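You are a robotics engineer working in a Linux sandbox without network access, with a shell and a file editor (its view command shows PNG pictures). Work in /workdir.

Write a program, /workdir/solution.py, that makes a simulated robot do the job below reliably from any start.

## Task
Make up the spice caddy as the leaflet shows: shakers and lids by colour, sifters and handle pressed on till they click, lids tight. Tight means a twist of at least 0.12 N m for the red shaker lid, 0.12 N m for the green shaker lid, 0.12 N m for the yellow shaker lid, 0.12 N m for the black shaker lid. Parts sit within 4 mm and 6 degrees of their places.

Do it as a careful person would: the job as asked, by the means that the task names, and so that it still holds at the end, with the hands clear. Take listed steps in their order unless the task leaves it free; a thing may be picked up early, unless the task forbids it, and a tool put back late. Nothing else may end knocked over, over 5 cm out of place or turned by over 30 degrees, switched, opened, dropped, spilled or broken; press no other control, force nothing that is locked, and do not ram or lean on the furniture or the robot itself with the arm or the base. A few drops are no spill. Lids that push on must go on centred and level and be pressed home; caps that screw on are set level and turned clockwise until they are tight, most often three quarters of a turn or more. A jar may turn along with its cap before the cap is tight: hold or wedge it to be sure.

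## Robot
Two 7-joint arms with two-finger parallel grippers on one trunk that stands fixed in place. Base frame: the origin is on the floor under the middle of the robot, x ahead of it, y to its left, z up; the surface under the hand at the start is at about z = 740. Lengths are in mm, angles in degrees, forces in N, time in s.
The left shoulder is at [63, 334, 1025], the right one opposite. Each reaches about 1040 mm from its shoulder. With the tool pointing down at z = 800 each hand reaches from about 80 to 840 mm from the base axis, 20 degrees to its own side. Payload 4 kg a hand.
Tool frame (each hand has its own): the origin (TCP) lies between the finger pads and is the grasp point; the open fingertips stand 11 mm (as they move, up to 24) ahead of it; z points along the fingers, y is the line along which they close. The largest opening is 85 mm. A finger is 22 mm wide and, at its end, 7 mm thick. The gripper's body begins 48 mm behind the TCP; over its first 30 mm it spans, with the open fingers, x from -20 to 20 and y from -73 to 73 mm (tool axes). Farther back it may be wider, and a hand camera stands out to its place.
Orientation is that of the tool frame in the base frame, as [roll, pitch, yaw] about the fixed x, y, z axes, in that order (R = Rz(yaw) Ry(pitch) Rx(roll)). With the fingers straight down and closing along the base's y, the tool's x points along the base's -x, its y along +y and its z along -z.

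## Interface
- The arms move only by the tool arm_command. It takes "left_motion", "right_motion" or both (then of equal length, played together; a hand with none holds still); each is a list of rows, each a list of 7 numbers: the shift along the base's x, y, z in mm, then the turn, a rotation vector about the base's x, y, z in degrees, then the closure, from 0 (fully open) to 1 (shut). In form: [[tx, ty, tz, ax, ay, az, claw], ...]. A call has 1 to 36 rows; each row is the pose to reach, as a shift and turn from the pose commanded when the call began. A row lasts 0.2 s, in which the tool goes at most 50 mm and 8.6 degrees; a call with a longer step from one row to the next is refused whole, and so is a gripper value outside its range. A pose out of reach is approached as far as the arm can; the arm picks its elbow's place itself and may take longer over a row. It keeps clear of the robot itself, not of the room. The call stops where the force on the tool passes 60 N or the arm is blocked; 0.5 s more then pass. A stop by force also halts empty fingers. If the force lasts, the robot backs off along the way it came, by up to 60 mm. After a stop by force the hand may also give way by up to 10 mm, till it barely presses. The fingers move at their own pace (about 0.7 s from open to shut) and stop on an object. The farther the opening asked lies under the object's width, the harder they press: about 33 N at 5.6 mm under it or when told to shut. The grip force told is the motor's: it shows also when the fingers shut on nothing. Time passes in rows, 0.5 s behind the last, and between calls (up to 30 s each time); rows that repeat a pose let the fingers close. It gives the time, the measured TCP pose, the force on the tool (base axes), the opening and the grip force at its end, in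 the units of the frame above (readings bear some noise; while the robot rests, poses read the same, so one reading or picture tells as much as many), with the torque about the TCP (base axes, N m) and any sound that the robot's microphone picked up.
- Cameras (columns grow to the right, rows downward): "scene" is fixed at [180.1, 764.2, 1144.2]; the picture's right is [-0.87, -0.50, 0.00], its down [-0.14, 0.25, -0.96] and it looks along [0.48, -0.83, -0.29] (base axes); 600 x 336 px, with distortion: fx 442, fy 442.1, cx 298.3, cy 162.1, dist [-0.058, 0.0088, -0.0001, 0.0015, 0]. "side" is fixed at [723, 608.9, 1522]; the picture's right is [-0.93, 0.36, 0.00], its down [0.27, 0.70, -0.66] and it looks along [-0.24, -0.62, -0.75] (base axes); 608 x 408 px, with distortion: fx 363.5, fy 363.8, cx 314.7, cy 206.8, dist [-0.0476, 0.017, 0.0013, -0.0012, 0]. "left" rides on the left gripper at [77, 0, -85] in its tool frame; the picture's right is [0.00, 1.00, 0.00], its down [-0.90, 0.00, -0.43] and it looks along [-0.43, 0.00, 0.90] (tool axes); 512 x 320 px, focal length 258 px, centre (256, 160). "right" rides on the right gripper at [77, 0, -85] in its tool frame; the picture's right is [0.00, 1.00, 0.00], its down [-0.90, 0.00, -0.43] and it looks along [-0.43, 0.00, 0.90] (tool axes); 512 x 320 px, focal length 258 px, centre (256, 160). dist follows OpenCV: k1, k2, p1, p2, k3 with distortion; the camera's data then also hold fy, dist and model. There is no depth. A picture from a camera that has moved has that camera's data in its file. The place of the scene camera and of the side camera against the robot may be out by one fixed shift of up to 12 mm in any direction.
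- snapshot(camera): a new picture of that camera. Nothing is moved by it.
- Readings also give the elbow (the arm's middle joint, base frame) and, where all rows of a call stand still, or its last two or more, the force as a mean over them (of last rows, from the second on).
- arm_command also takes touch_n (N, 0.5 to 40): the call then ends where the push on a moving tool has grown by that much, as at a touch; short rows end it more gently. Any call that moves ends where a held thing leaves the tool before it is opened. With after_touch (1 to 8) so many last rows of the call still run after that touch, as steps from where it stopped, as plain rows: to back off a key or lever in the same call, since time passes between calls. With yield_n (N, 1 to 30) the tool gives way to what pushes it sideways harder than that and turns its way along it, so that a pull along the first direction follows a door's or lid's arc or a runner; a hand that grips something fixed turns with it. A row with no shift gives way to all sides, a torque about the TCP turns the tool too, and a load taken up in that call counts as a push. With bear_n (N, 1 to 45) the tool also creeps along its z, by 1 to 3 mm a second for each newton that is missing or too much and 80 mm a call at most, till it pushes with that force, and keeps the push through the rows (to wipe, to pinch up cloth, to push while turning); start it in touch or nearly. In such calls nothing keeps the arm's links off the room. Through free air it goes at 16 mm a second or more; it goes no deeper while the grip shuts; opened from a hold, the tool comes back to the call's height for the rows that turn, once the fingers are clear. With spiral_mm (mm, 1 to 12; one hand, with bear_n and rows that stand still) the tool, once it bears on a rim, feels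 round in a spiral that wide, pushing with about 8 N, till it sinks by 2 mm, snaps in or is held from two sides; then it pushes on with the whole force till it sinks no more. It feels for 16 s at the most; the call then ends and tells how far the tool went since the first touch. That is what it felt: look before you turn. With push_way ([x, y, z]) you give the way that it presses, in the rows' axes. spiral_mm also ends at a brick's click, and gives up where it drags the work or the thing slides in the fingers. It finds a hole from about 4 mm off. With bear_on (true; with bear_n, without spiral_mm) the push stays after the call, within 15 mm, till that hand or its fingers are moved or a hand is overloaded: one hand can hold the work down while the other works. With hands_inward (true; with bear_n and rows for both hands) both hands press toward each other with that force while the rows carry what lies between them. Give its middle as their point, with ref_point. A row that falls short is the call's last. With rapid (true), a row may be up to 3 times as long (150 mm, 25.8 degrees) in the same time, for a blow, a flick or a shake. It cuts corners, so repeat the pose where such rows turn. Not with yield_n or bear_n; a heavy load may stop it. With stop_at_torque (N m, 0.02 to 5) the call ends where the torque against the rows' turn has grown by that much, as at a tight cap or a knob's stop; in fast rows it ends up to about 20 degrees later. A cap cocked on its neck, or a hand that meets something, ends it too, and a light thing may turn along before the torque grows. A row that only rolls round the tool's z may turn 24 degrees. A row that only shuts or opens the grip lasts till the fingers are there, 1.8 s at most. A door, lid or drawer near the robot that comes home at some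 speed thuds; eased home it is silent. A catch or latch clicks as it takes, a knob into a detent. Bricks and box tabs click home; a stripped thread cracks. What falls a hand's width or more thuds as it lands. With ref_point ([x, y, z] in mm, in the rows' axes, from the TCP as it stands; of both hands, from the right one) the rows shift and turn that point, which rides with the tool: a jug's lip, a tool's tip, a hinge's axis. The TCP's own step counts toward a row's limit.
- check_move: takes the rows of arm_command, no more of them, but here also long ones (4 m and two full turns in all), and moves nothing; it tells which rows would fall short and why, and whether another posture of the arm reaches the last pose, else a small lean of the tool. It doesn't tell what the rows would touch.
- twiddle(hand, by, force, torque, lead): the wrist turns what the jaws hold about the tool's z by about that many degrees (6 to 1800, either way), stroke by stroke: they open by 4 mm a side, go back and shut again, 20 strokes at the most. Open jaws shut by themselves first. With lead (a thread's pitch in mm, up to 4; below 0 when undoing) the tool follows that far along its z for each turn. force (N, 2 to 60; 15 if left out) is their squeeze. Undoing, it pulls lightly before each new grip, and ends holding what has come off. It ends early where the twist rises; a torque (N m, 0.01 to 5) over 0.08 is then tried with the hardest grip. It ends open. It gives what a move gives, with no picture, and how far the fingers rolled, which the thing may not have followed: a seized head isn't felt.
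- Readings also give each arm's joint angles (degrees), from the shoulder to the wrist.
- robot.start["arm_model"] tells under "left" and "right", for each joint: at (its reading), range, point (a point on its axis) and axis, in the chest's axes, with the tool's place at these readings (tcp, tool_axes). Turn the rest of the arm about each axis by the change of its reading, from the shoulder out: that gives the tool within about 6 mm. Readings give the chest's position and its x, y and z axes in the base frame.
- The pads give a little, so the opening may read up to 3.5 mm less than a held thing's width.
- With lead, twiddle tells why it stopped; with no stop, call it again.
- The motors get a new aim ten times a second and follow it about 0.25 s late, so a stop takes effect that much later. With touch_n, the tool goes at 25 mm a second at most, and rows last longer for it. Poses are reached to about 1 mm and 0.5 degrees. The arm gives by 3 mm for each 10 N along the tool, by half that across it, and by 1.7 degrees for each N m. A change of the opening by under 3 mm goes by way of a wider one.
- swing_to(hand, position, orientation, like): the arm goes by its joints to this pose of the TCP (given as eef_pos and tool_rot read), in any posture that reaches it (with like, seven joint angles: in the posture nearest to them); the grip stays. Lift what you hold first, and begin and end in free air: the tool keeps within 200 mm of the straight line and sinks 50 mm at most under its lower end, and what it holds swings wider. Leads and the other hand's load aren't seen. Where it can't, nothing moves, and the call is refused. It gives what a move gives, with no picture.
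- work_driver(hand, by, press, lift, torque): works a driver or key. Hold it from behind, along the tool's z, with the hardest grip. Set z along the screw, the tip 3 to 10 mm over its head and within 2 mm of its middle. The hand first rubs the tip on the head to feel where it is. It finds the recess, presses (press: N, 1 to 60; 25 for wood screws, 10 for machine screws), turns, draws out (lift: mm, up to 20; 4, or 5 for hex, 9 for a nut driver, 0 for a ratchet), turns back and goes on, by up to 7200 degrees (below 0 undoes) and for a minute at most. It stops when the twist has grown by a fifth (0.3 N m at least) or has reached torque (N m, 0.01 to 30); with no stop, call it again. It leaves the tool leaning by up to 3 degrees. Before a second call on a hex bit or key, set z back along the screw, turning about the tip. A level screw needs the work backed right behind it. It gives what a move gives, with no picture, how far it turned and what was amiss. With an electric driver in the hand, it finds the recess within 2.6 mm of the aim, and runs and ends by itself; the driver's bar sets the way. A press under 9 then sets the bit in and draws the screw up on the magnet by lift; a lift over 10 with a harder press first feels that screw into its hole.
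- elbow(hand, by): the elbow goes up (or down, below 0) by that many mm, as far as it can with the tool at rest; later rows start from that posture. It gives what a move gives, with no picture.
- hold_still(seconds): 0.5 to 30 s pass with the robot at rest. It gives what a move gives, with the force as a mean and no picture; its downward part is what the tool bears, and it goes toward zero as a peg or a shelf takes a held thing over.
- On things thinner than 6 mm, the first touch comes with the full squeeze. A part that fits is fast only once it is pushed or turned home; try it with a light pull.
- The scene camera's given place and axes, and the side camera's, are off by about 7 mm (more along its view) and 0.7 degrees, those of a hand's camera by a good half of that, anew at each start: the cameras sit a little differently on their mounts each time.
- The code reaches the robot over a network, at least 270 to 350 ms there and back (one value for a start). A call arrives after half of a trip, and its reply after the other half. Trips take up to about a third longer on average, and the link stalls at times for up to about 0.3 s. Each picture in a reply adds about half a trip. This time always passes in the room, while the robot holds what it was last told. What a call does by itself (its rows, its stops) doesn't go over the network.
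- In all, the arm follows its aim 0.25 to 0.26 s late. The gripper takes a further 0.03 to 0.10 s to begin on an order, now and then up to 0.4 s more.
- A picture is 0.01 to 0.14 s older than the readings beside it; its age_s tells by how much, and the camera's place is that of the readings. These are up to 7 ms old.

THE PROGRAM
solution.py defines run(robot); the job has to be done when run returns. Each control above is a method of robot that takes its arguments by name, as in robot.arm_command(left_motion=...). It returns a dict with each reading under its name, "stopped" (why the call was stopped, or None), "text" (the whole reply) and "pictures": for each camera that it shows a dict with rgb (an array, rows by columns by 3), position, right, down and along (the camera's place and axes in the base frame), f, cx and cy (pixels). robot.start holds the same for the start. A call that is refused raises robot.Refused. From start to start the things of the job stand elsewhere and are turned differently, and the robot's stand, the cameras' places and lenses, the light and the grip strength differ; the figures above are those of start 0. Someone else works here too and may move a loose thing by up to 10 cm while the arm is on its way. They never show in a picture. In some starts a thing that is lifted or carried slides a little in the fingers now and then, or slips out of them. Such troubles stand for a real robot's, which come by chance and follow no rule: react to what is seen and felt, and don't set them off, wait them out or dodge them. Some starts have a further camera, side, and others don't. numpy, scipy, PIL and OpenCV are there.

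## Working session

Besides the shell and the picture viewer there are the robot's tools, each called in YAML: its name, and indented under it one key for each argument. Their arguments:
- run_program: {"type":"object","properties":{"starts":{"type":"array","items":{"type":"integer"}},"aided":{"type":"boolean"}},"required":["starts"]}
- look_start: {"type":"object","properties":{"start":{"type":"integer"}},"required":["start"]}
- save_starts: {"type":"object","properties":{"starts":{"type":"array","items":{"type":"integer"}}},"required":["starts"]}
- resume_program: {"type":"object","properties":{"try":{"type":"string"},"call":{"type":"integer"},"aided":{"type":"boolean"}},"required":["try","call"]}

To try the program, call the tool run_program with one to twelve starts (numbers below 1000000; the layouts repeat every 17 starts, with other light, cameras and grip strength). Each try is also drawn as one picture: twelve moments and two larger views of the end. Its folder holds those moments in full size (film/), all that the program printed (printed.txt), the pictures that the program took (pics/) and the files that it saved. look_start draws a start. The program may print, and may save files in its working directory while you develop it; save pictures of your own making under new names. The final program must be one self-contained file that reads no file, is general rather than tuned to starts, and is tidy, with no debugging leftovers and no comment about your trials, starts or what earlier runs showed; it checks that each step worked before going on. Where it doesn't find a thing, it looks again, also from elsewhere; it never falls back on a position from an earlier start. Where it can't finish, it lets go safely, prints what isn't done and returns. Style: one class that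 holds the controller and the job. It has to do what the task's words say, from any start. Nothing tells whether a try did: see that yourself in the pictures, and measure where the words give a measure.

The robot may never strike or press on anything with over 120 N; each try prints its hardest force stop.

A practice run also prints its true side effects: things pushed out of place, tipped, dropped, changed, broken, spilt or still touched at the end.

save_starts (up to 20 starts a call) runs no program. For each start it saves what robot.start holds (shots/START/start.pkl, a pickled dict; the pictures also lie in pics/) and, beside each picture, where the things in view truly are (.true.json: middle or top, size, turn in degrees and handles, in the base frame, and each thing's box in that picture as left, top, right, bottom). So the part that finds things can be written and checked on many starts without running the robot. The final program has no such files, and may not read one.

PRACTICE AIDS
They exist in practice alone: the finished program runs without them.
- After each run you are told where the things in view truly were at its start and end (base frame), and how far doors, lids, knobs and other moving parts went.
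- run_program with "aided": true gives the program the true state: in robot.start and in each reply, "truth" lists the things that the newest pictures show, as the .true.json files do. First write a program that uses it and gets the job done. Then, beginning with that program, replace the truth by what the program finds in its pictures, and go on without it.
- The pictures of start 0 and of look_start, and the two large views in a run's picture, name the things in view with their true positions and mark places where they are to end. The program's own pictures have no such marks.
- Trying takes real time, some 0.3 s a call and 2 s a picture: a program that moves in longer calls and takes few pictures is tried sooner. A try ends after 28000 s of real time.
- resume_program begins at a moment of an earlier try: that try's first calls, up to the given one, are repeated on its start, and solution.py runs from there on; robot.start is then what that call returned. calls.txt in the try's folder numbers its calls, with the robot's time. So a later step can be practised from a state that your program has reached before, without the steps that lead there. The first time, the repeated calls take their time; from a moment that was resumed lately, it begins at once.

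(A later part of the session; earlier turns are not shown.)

View /workdir/v/m0.png

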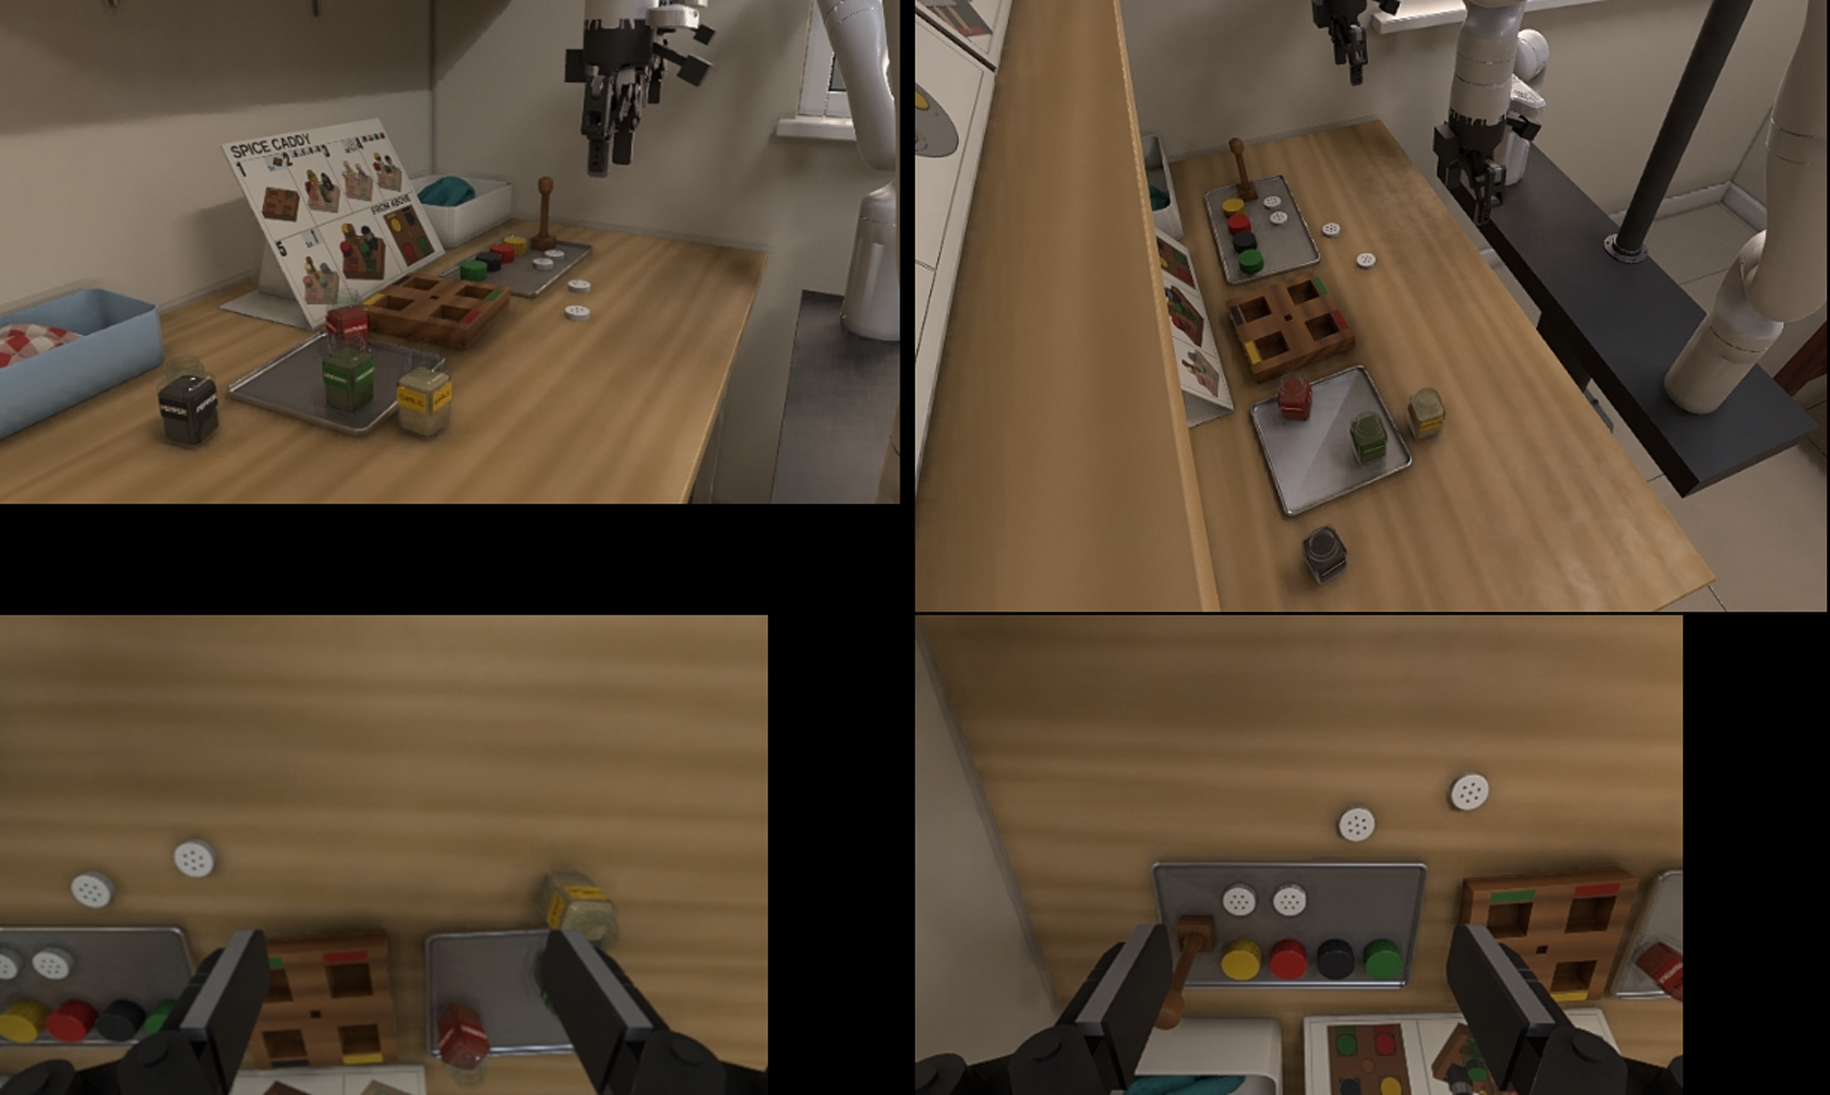

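View /workdir/v/m2.png

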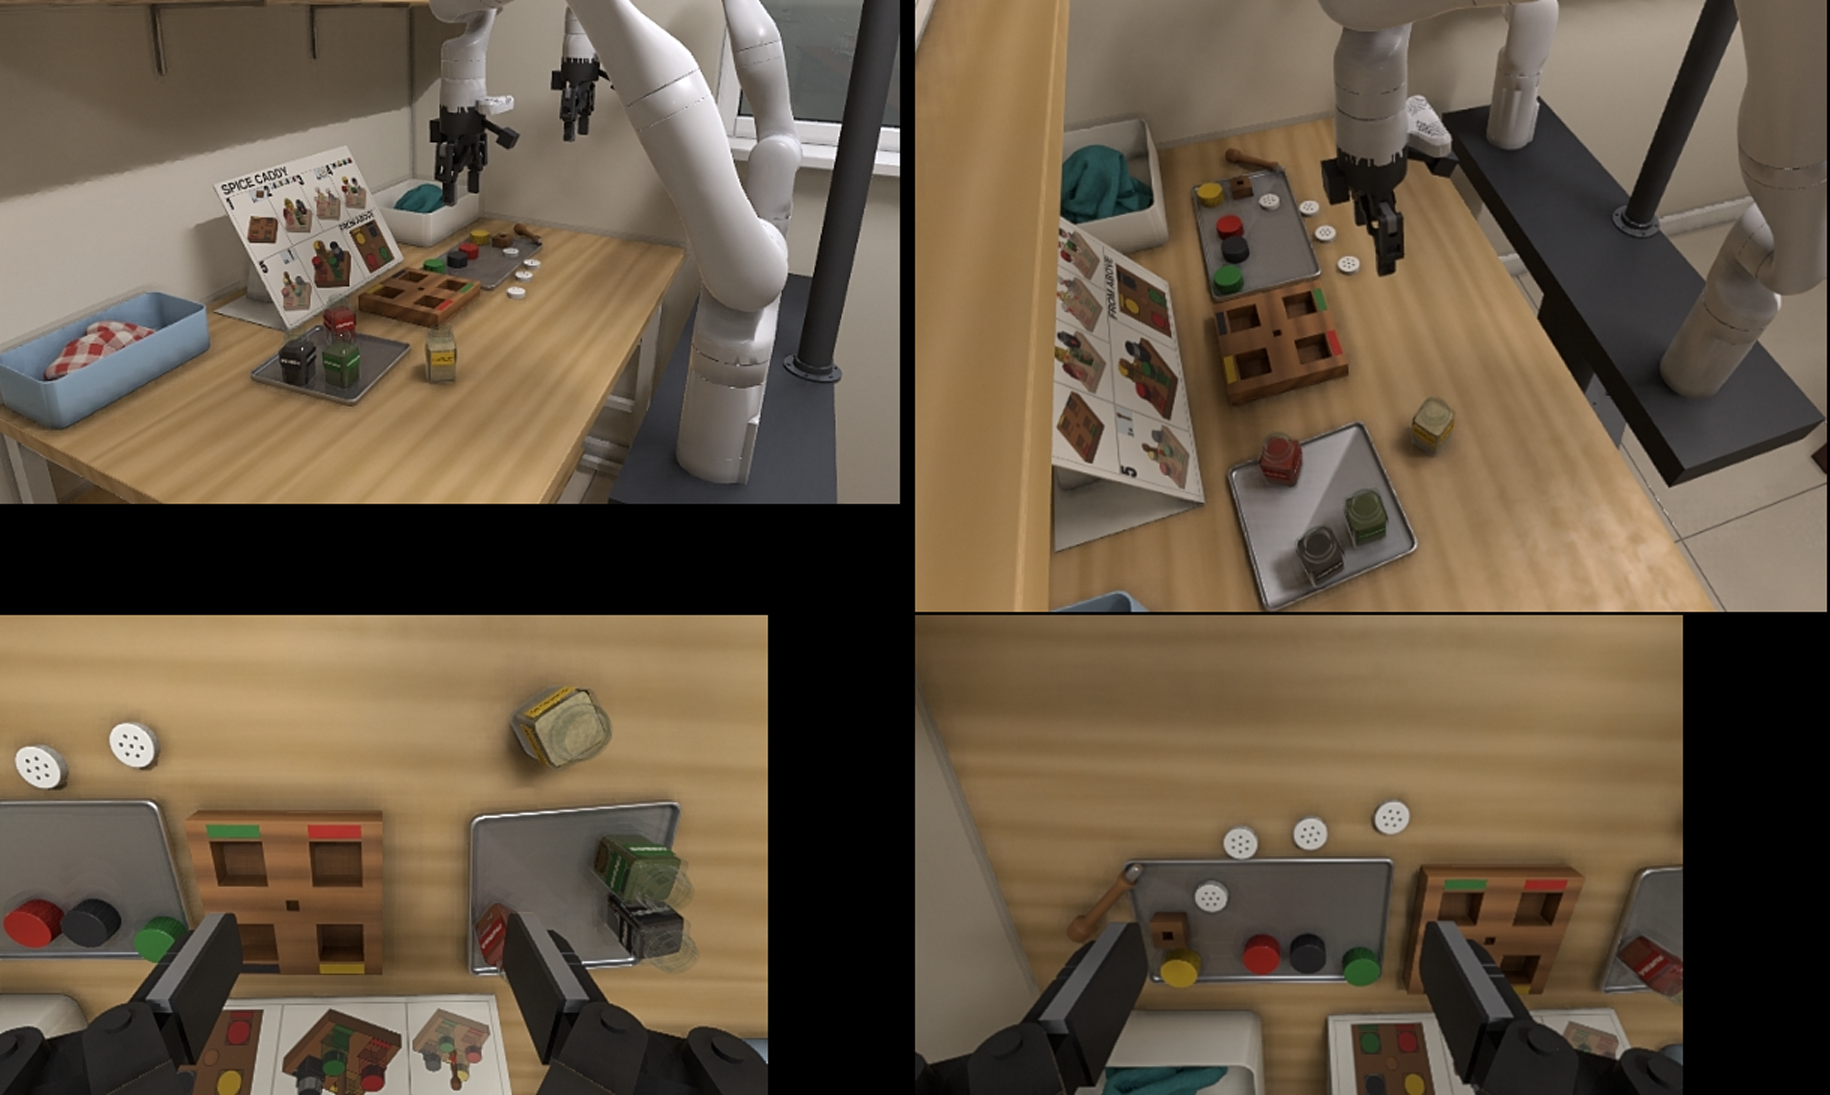

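View /workdir/v/m4.png

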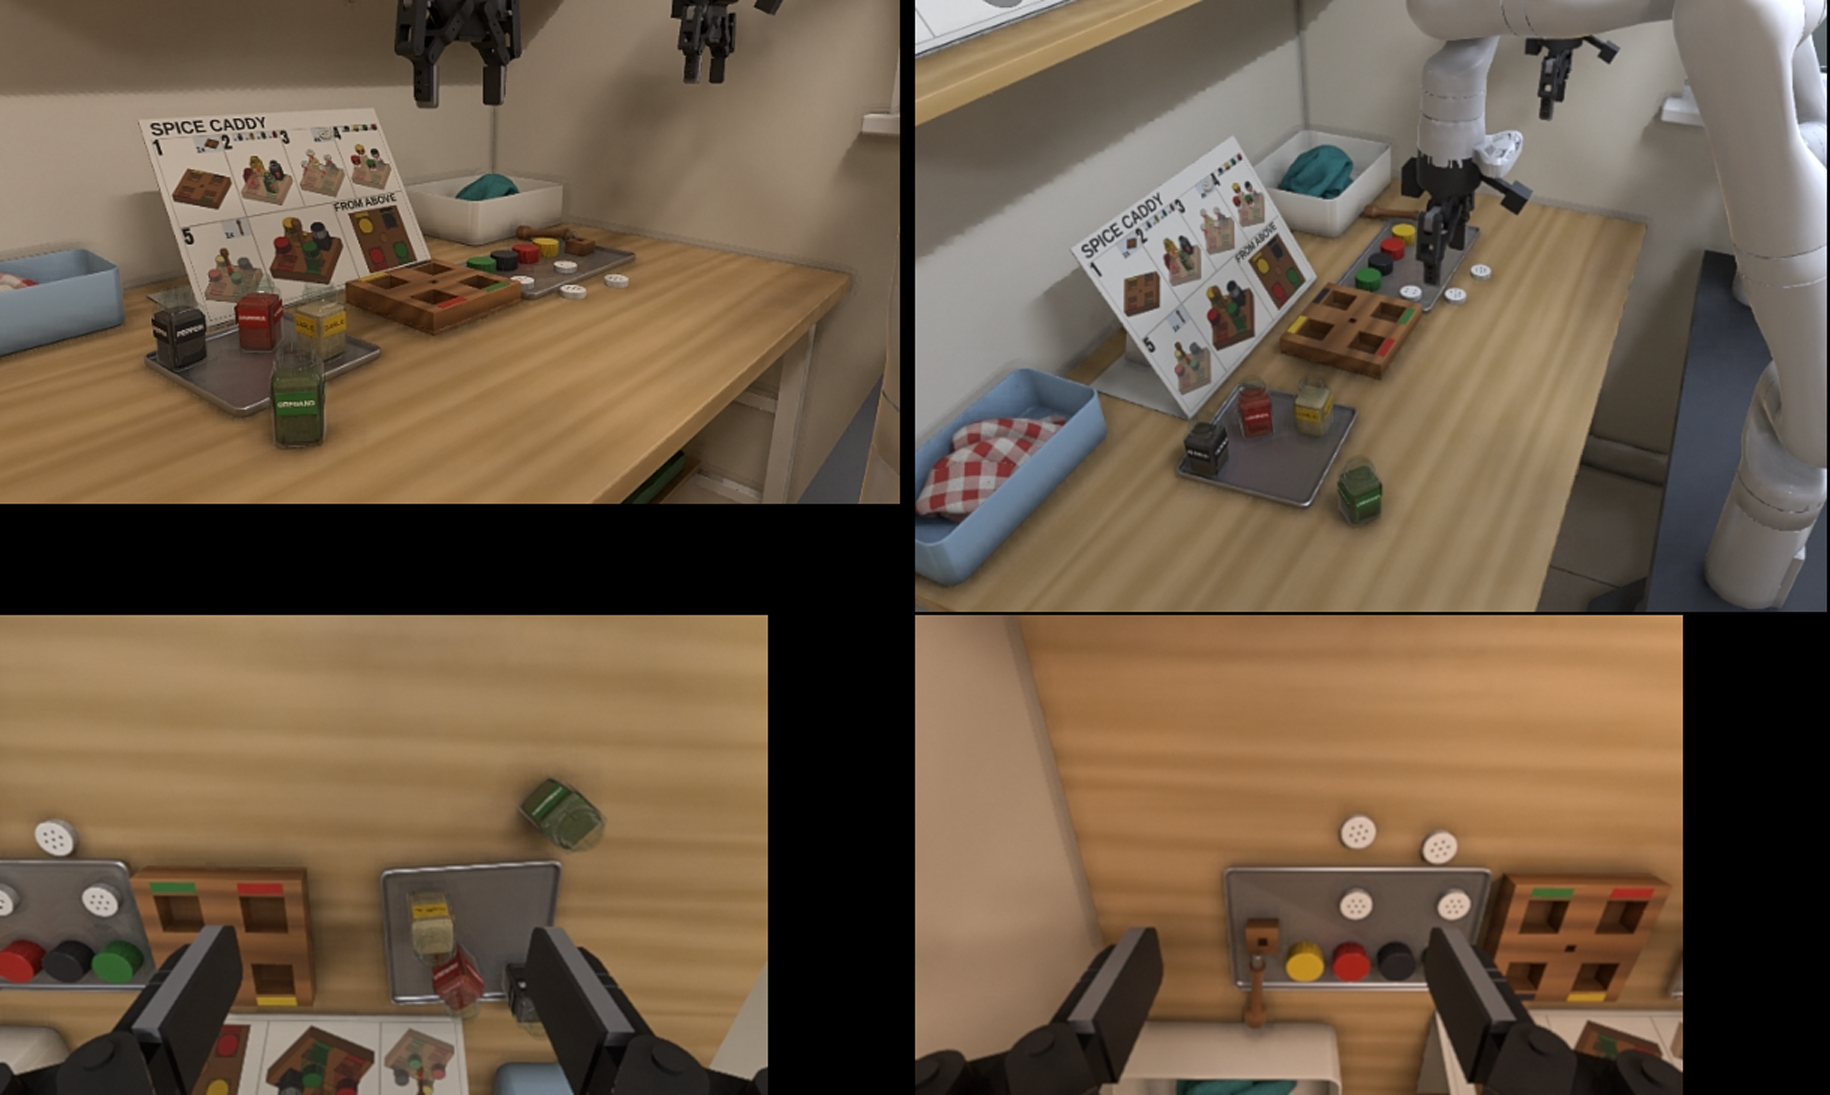

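View /workdir/v/m16.png

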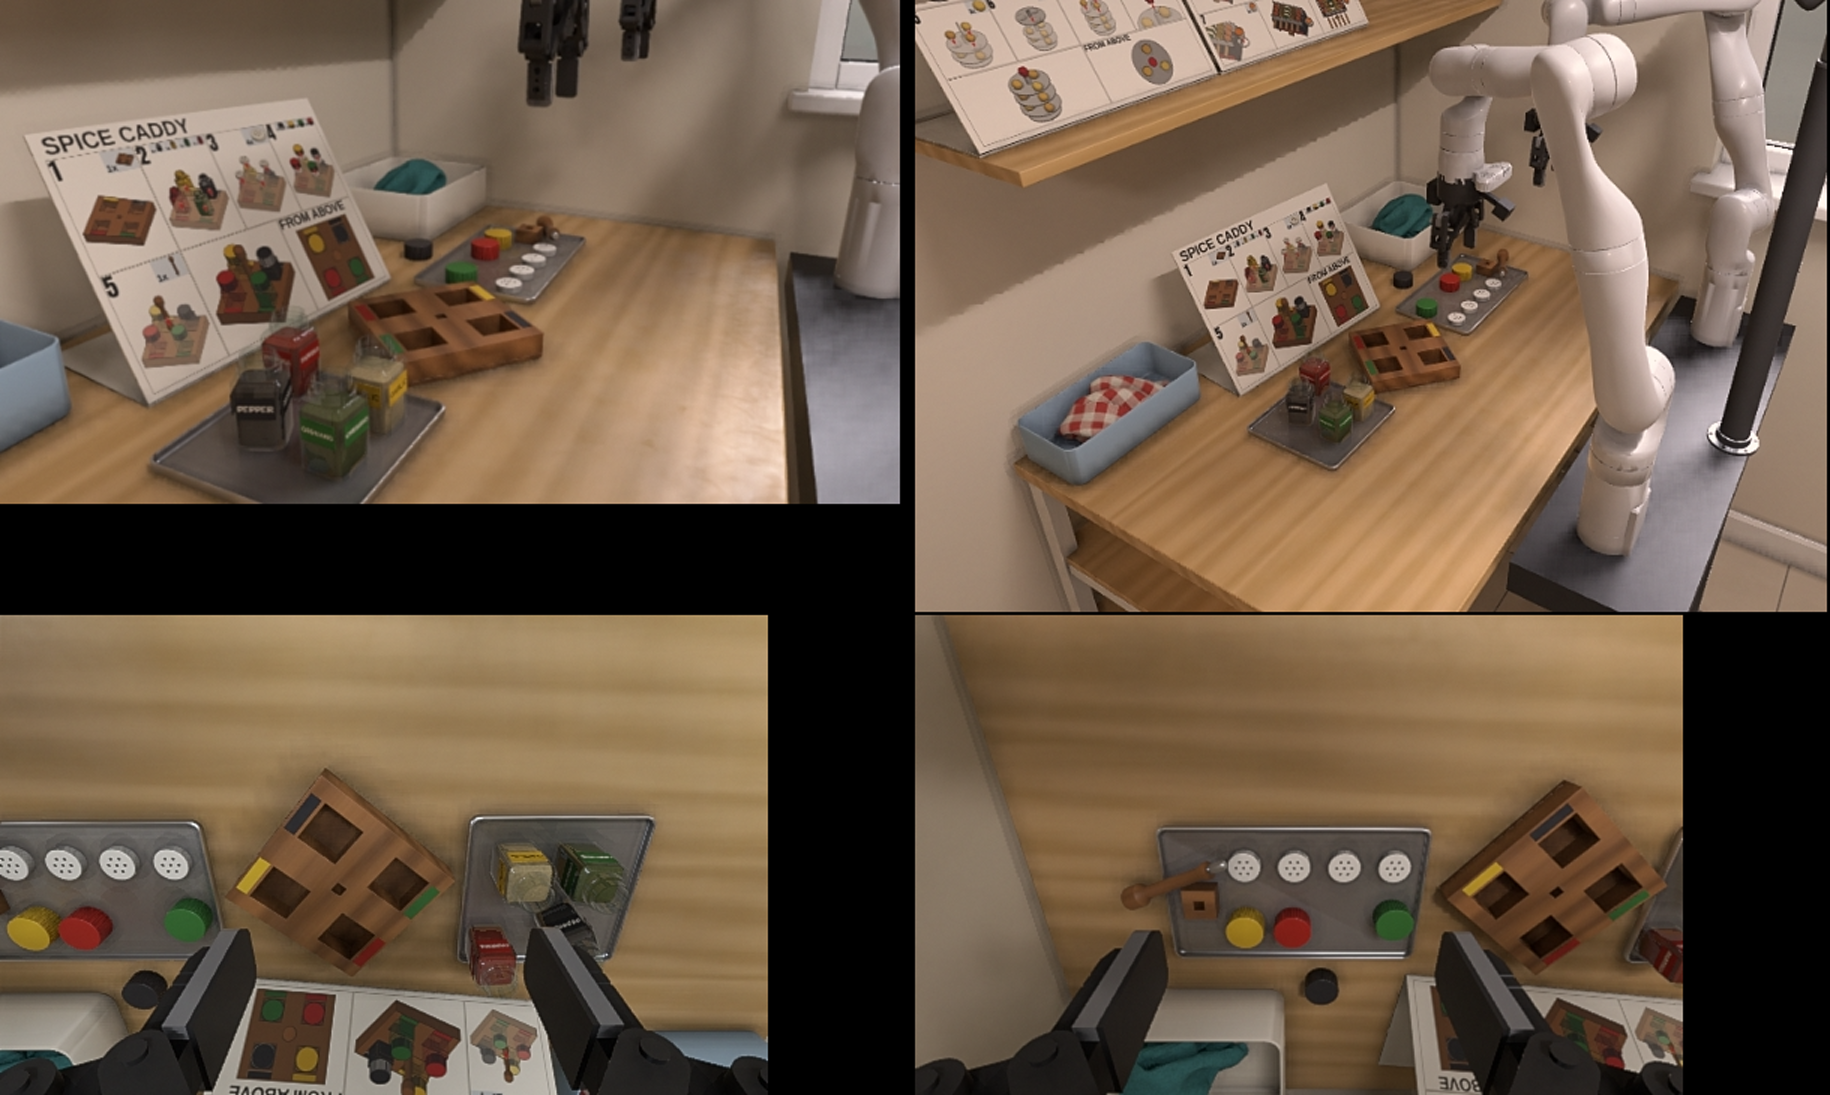

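```bash
cd /workdir; cat > solution.py <<'E'
import numpy as np, pickle
from scipy.spatial.transform import Rotation as Rot

def down(yaw, lean=0.0):
    return Rot.from_euler('z', yaw, degrees=True) * Rot.from_euler('y', lean, degrees=True) * Rot.from_euler('xyz', [180, 0, 180], degrees=True)

class C:
    def __init__(s, robot):
        s.r = robot; st = robot.start
        s.p = {h: np.array(st[h+'_eef_pos'], float) for h in ('left','right')}
        s.R = {h: Rot.from_euler('xyz', st[h+'_tool_rot'], degrees=True) for h in ('left','right')}
        s.c = {'left':0,'right':0}
        s.n = 0
    def move(s, h, p, R=None, c=None, **kw):
        p = np.array(p, float); R = R or s.R[h]; c = s.c[h] if c is None else c
        d = p - s.p[h]; rv = (R * s.R[h].inv()).as_rotvec(degrees=True)
        n = max(1, int(np.ceil(max(np.linalg.norm(d)/40, np.linalg.norm(rv)/8))))
        rows = [[*(d*k/n), *(rv*k/n), c] for k in range(1, n+1)]
        rows = [[float(x) for x in r] for r in rows]
        o = s.r.arm_command(**{h+'_motion': rows}, **kw)
        s.p[h] = p; s.R[h] = R; s.c[h] = c
        print('move', h, p, '->', o[h+'_eef_pos'], o[h+'_tool_rot'], o['stopped'], list(o.get('pictures', {})))
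        s.last = o
        return o
    def snap(s, h, name):
        o = s.r.snapshot(camera=h)
        pickle.dump(o, open(name+'.pkl','wb'))
        return o

def run(robot):
    c = C(robot)
    T = {t['name']: t for t in robot.start['truth']}
    print(robot.start['truth'][:2])
    print([m for m in dir(robot) if not m.startswith('_')])
    cad = np.array(T['spice caddy']['centre'])
    o = c.move('left', [cad[0]-20, cad[1], 900], down(0))
    print(o['text']); print(o.keys())
    o = c.snap('left', 'caddy'); print(o['text']); print(o.keys())
    c.move('left', [cad[0]+20, cad[1], 930], down(0, -30)); c.snap('left', 'leaflet')
    c.move('left', [cad[0]+120, cad[1]+60, 930], down(0, -30)); c.snap('left', 'leaflet2')
    c.move('left', [cad[0]+120, cad[1]-60, 930], down(0, -30)); c.snap('left', 'leaflet3')
    c.move('left', [cad[0]+0, cad[1], 820], down(0)); c.snap('left', 'caddy2')
    g = np.array(T['garlic shaker']['centre'])
    c.move('left', [cad[0]+0, cad[1], 900], down(0))
    c.move('left', [g[0], g[1], 900], down(0)); c.snap('left', 'garlic')
    c.move('left', [g[0], g[1], 850], down(0)); c.snap('left', 'garlic2')
    c.move('left', [g[0]-70, g[1], 850], down(0,-30));
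    c.move('left', [g[0]-50, g[1], 790], down(0,-30)); c.snap('left', 'garlic3')
    g = np.array(T['caddy handle']['centre'])
    c.move('right', [g[0], g[1], 900], down(0)); c.snap('right', 'handle')
    c.move('right', [g[0], g[1], 820], down(0)); c.snap('right', 'handle2')
    g = np.array(T['red shaker lid']['centre'])
    c.move('right', [g[0], g[1], 820], down(0)); c.snap('right', 'lid')
    g = np.array(T['white sifter']['centre'])
    c.move('right', [g[0], g[1], 820], down(0)); c.move('right', [g[0], g[1], 780], down(0)); c.snap('right', 'sifter')
    print(robot.check_move(right_motion=[[500,0,0,0,0,0,0]])['text'])
E
```

```text
(no output)
```

run_program:
  starts: [2]
  aided: true

```text
start 2: the program ran to its end; ended at 35 s after 28 calls; force stops 0; side effects: none; picture: runs/002_start2/film.png
truly, at the start (base frame, mm): spice caddy middle [654.0, 76.0, 757.0], turned -90.0 degrees; paprika shaker middle [691.0, 294.0, 788.0], turned -119.0 degrees; oregano shaker middle [607.0, 402.0, 788.0], turned -89.0 degrees; garlic shaker middle [482.0, 306.0, 784.0], turned 125.0 degrees; pepper shaker middle [672.0, 429.0, 788.0], turned 104.0 degrees; white sifter middle [502.0, -56.0, 745.0], turned -99.0 degrees; red shaker lid middle [688.0, -207.0, 756.0], turned 91.0 degrees; white sifter middle [522.0, -146.0, 745.0], turned -136.0 degrees; green shaker lid middle [710.0, -77.0, 756.0], turned 143.0 degrees; white sifter middle [533.0, -226.0, 745.0], turned 115.0 degrees; yellow shaker lid middle [710.0, -315.0, 756.0], turned -121.0 degrees; white sifter middle [604.0, -266.0, 749.0], turned 91.0 degrees; black shaker lid middle [688.0, -147.0, 756.0], turned 91.0 degrees; caddy handle middle [608.0, -393.0, 758.0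], turned 69.0 degrees; shaker tray middle [659.0, 358.0, 746.0], turned -85.0 degrees; lid tray middle [648.0, -206.0, 754.0], turned -89.0 degrees
truly, at the end (base frame, mm): spice caddy middle [654.0, 76.0, 757.0], turned -90.0 degrees; paprika shaker middle [691.0, 294.0, 788.0], turned -119.0 degrees; oregano shaker middle [607.0, 402.0, 788.0], turned -89.0 degrees; garlic shaker middle [482.0, 306.0, 784.0], turned 125.0 degrees; pepper shaker middle [672.0, 429.0, 788.0], turned 104.0 degrees; white sifter middle [502.0, -56.0, 745.0], turned -99.0 degrees; red shaker lid middle [688.0, -207.0, 756.0], turned 91.0 degrees; white sifter middle [522.0, -146.0, 745.0], turned -136.0 degrees; green shaker lid middle [710.0, -77.0, 756.0], turned 143.0 degrees; white sifter middle [533.0, -226.0, 745.0], turned 115.0 degrees; yellow shaker lid middle [710.0, -315.0, 756.0], turned -121.0 degrees; white sifter middle [604.0, -266.0, 749.0], turned 91.0 degrees; black shaker lid middle [688.0, -147.0, 756.0], turned 91.0 degrees; caddy handle middle [608.0, -393.0, 758.0], turned 69.0 degrees; lid tray middle [648.0, -206.0, 754.0], turned -89.0 degrees; shaker tray middle [659.0, 358.0, 746.0], turned -85.0 degrees
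-0.2, -0.8]
left_ft_torque: [-0.05, 0.03, -0.01]
left_grip_width: 85.1
left_grasp_force: 0.1
left_joint angles: [11.9, 54.3, -31.7, 53.3, 25.9, 78.4, 142.5]
left_elbow: [393.0, 267.9, 1270.6]
right_eef_pos: [428.5, -166.9, 1070.3]
right_tool_rot: [180.0, 0.0, -180.0]
right_contact_force: [0.0, -0.1, -0.4]
right_ft_torque: [0.05, 0.02, -0.03]
right_grip_width: 85.3
right_grasp_force: 0.1
right_joint angles: [-9.2, 17.9, -45.2, 86.2, 12.8, 81.2, 143.5]
right_elbow: [186.0, -355.2, 1425.7]
left joints allow a turn about the tool's z of: [40.0, -350.0]
chest position: [-0.1, -0.0, 1024.8]
chest axes: [[1.0, 0.0, 0.0], [0.0, 1.0, 0.0], [0.0, 0.0, 1.0]]
dict_keys(['stopped', 'text', 't', 'left_eef_pos', 'left_tool_rot', 'left_contact_force', 'left_ft_torque', 'left_grip_width', 'left_grasp_force', 'left_joint angles', 'left_elbow', 'right_eef_pos', 'right_tool_rot', 'right_contact_force', 'right_ft_torque', 'right_grip_width', 'right_grasp_force', 'right_joint angles', 'right_elbow', "left joints allow a turn about the tool's z of", 'chest position', 'chest axes', 'truth', 'pictures'])
taken
dict_keys(['stopped', 'text', 'taken', 'truth', 'pictures'])
move left [674.  76. 930.] -> [674.8, 75.6, 930.6] [179.9, 29.9, -180.0] None []
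move left [774. 136. 930.] -> [774.1, 134.1, 928.0] [180.0, 29.8, 179.9] None []
move left [774.  16. 930.] -> [773.6, 16.1, 928.6] [179.7, 30.0, 180.0] None []
move left [654.  76. 820.] -> [653.1, 75.1, 820.0] [-179.8, -0.1, 179.9] None []
move left [654.  76. 900.] -> [648.7, 77.0, 899.3] [-179.8, 0.0, 179.9] None []
move left [482. 306. 900.] -> [480.0, 305.0, 902.8] [-179.8, 0.1, 179.9] None []
move left [482. 306. 850.] -> [481.3, 305.8, 850.7] [-179.8, -0.1, 179.9] None []
move left [412. 306. 850.] -> [420.1, 306.0, 852.2] [-179.8, 26.2, 179.9] None []
move left [432. 306. 790.] -> [445.0, 305.8, 789.7] [-179.8, 26.2, 179.9] None []
move right [ 608. -393.  900.] -> [606.3, -394.8, 901.8] [179.8, -0.1, -179.9] None []
move right [ 608. -393.  820.] -> [609.2, -391.1, 821.1] [-180.0, 0.0, 180.0] None []
move right [ 688. -207.  820.] -> [690.5, -207.1, 820.8] [-180.0, 0.0, 180.0] None []
move right [ 604. -266.  820.] -> [608.4, -263.9, 819.5] [-180.0, 0.0, -179.9] None []
move right [ 604. -266.  780.] -> [606.6, -263.5, 781.6] [-180.0, 0.0, 180.0] None []
right hand would fall short: row 1 (row 1: joint 4, 7 at its end (1 is at the shoulder); short by 316.0 mm and 0.0 degrees; no clear posture reaches the last pose from here)
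```

```bash
cd /workdir; ls runs/002_start2 runs/002_start2/*/ | head -80; head -30 runs/002_start2/printed.txt; cat runs/002_start2/calls.txt | head -20
cat > pm.py <<'E'
import sys, pickle, numpy as np, cv2
# pm.py out scale cols files...
out,sc,cols=sys.argv[1],float(sys.argv[2]),int(sys.argv[3])
ims=[]
for f in sys.argv[4:]:
    if f.endswith('.pkl'):
        d=pickle.load(open(f,'rb')); im=list(d['pictures'].values())[0]['rgb'][...,::-1]
    else: im=cv2.imread(f)
    im=cv2.resize(np.ascontiguousarray(im),None,fx=sc,fy=sc,interpolation=cv2.INTER_CUBIC if sc>=1 else cv2.INTER_AREA)
    cv2.putText(im,f.split('/')[-1][:-4],(4,14),0,0.5,(255,255,0),1)
    ims.append(im)
h=max(i.shape[0] for i in ims); w=max(i.shape[1] for i in ims)
rows=-(-len(ims)//cols)
M=np.zeros((rows*h,cols*w,3),np.uint8)
for k,i in enumerate(ims): M[k//cols*h:k//cols*h+i.shape[0],k%cols*w:k%cols*w+i.shape[1]]=i
cv2.imwrite(out,M)
E
cd runs/002_start2; python3 ../../pm.py ../../v/a.png 1.8 2 caddy.pkl caddy2.pkl leaflet2.pkl leaflet3.pkl;  python3 ../../pm.py ../../v/b.png 1.8 2 garlic2.pkl garlic3.pkl handle.pkl handle2.pkl lid.pkl sifter.pkl
```

```text
runs/002_start2:
caddy.pkl
caddy2.pkl
calls.txt
film
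film.png
garlic.pkl
garlic2.pkl
garlic3.pkl
handle.pkl
handle2.pkl
leaflet.pkl
leaflet2.pkl
leaflet3.pkl
lid.pkl
pics
printed.txt
sifter.pkl
solution.py

runs/002_start2/film/:
00_0s.png
01_6s.png
02_6s.png
03_12s.png
04_12s.png
05_20s.png
06_20s.png
07_26s.png
08_26s.png
09_33s.png
10_33s.png
11_35s.png

runs/002_start2/pics/:
000_left.json
000_left.png
000_right.json
000_right.png
000_scene.json
000_scene.png
000_side.json
000_side.png
002_left.json
002_left.png
004_left.json
004_left.png
007_left.json
007_left.png
009_left.json
009_left.png
011_left.json
011_left.png
015_left.json
015_left.png
017_left.json
017_left.png
021_left.json
021_left.png
023_right.json
023_right.png
026_right.json
026_right.png
028_right.json
028_right.png
032_right.json
032_right.png
[{'name': 'spice caddy', 'centre': [654.0, 76.0, 757.0], 'size': [180.0, 180.0, 34.0], 'yaw': -90.0, 'tilt': 0, 'foot_top_z': [740.0, 774.0]}, {'name': 'paprika shaker', 'centre': [691.0, 294.0, 788.0], 'size': [46.0, 46.0, 88.0], 'yaw': -119.0, 'tilt': 0, 'foot_top_z': [744.0, 832.0]}]
['Refused', 'start']
move left [634.  76. 900.] -> [634.0, 74.9, 901.9] [179.9, -0.2, 180.0] None []
t: 1.7
left_eef_pos: [634.0, 74.9, 901.9]
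left_tool_rot: [179.9, -0.2, 180.0]
left_contact_force: [-0.2, -0.2, -0.8]
left_ft_torque: [-0.05, 0.03, -0.01]
left_grip_width: 85.1
left_grasp_force: 0.1
left_joint angles: [11.9, 54.3, -31.7, 53.3, 25.9, 78.4, 142.5]
left_elbow: [393.0, 267.9, 1270.6]
right_eef_pos: [428.5, -166.9, 1070.3]
right_tool_rot: [180.0, 0.0, -180.0]
right_contact_force: [0.0, -0.1, -0.4]
right_ft_torque: [0.05, 0.02, -0.03]
right_grip_width: 85.3
right_grasp_force: 0.1
right_joint angles: [-9.2, 17.9, -45.2, 86.2, 12.8, 81.2, 143.5]
right_elbow: [186.0, -355.2, 1425.7]
left joints allow a turn about the tool's z of: [40.0, -350.0]
chest position: [-0.1, -0.0, 1024.8]
chest axes: [[1.0, 0.0, 0.0], [0.0, 1.0, 0.0], [0.0, 0.0, 1.0]]
dict_keys(['stopped', 'text', 't', 'left_eef_pos', 'left_tool_rot', 'left_contact_force', 'left_ft_torque', 'left_grip_width', 'left_grasp_force', 'left_joint angles', 'left_elbow', 'right_eef_pos', 'right_tool_rot', 'right_contact_force', 'right_ft_torque', 'right_grip_width', 'right_grasp_force', 'right_joint angles', 'right_elbow', "left joints allow a turn about the tool's z of", 'chest position', 'chest axes', 'truth', 'pictures'])
taken
dict_keys(['stopped', 'text', 'taken', 'truth', 'pictures'])
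move left [674.  76. 930.] -> [674.8, 75.6, 930.6] [179.9, 29.9, -180.0] None []
move left [774. 136. 930.] -> [774.1, 134.1, 928.0] [180.0, 29.8, 179.9] None []
move left [774.  16. 930.] -> [773.6, 16.1, 928.6] [179.7, 30.0, 180.0] None []
move left [654.  76. 820.] -> [653.1, 75.1, 820.0] [-179.8, -0.1, 179.9] None []
1 1.7 s arm_command
2 2.1 s snapshot
3 4.0 s arm_command
4 4.3 s snapshot
5 6.0 s arm_command
6 6.3 s snapshot
7 7.9 s arm_command
8 8.3 s snapshot
9 10.4 s arm_command
10 10.8 s snapshot
11 12.2 s arm_command
12 14.9 s arm_command
13 15.2 s snapshot
14 16.6 s arm_command
15 17.0 s snapshot
16 20.2 s arm_command
17 21.6 s arm_command
18 21.9 s snapshot
19 24.7 s arm_command
20 25.1 s snapshot
```

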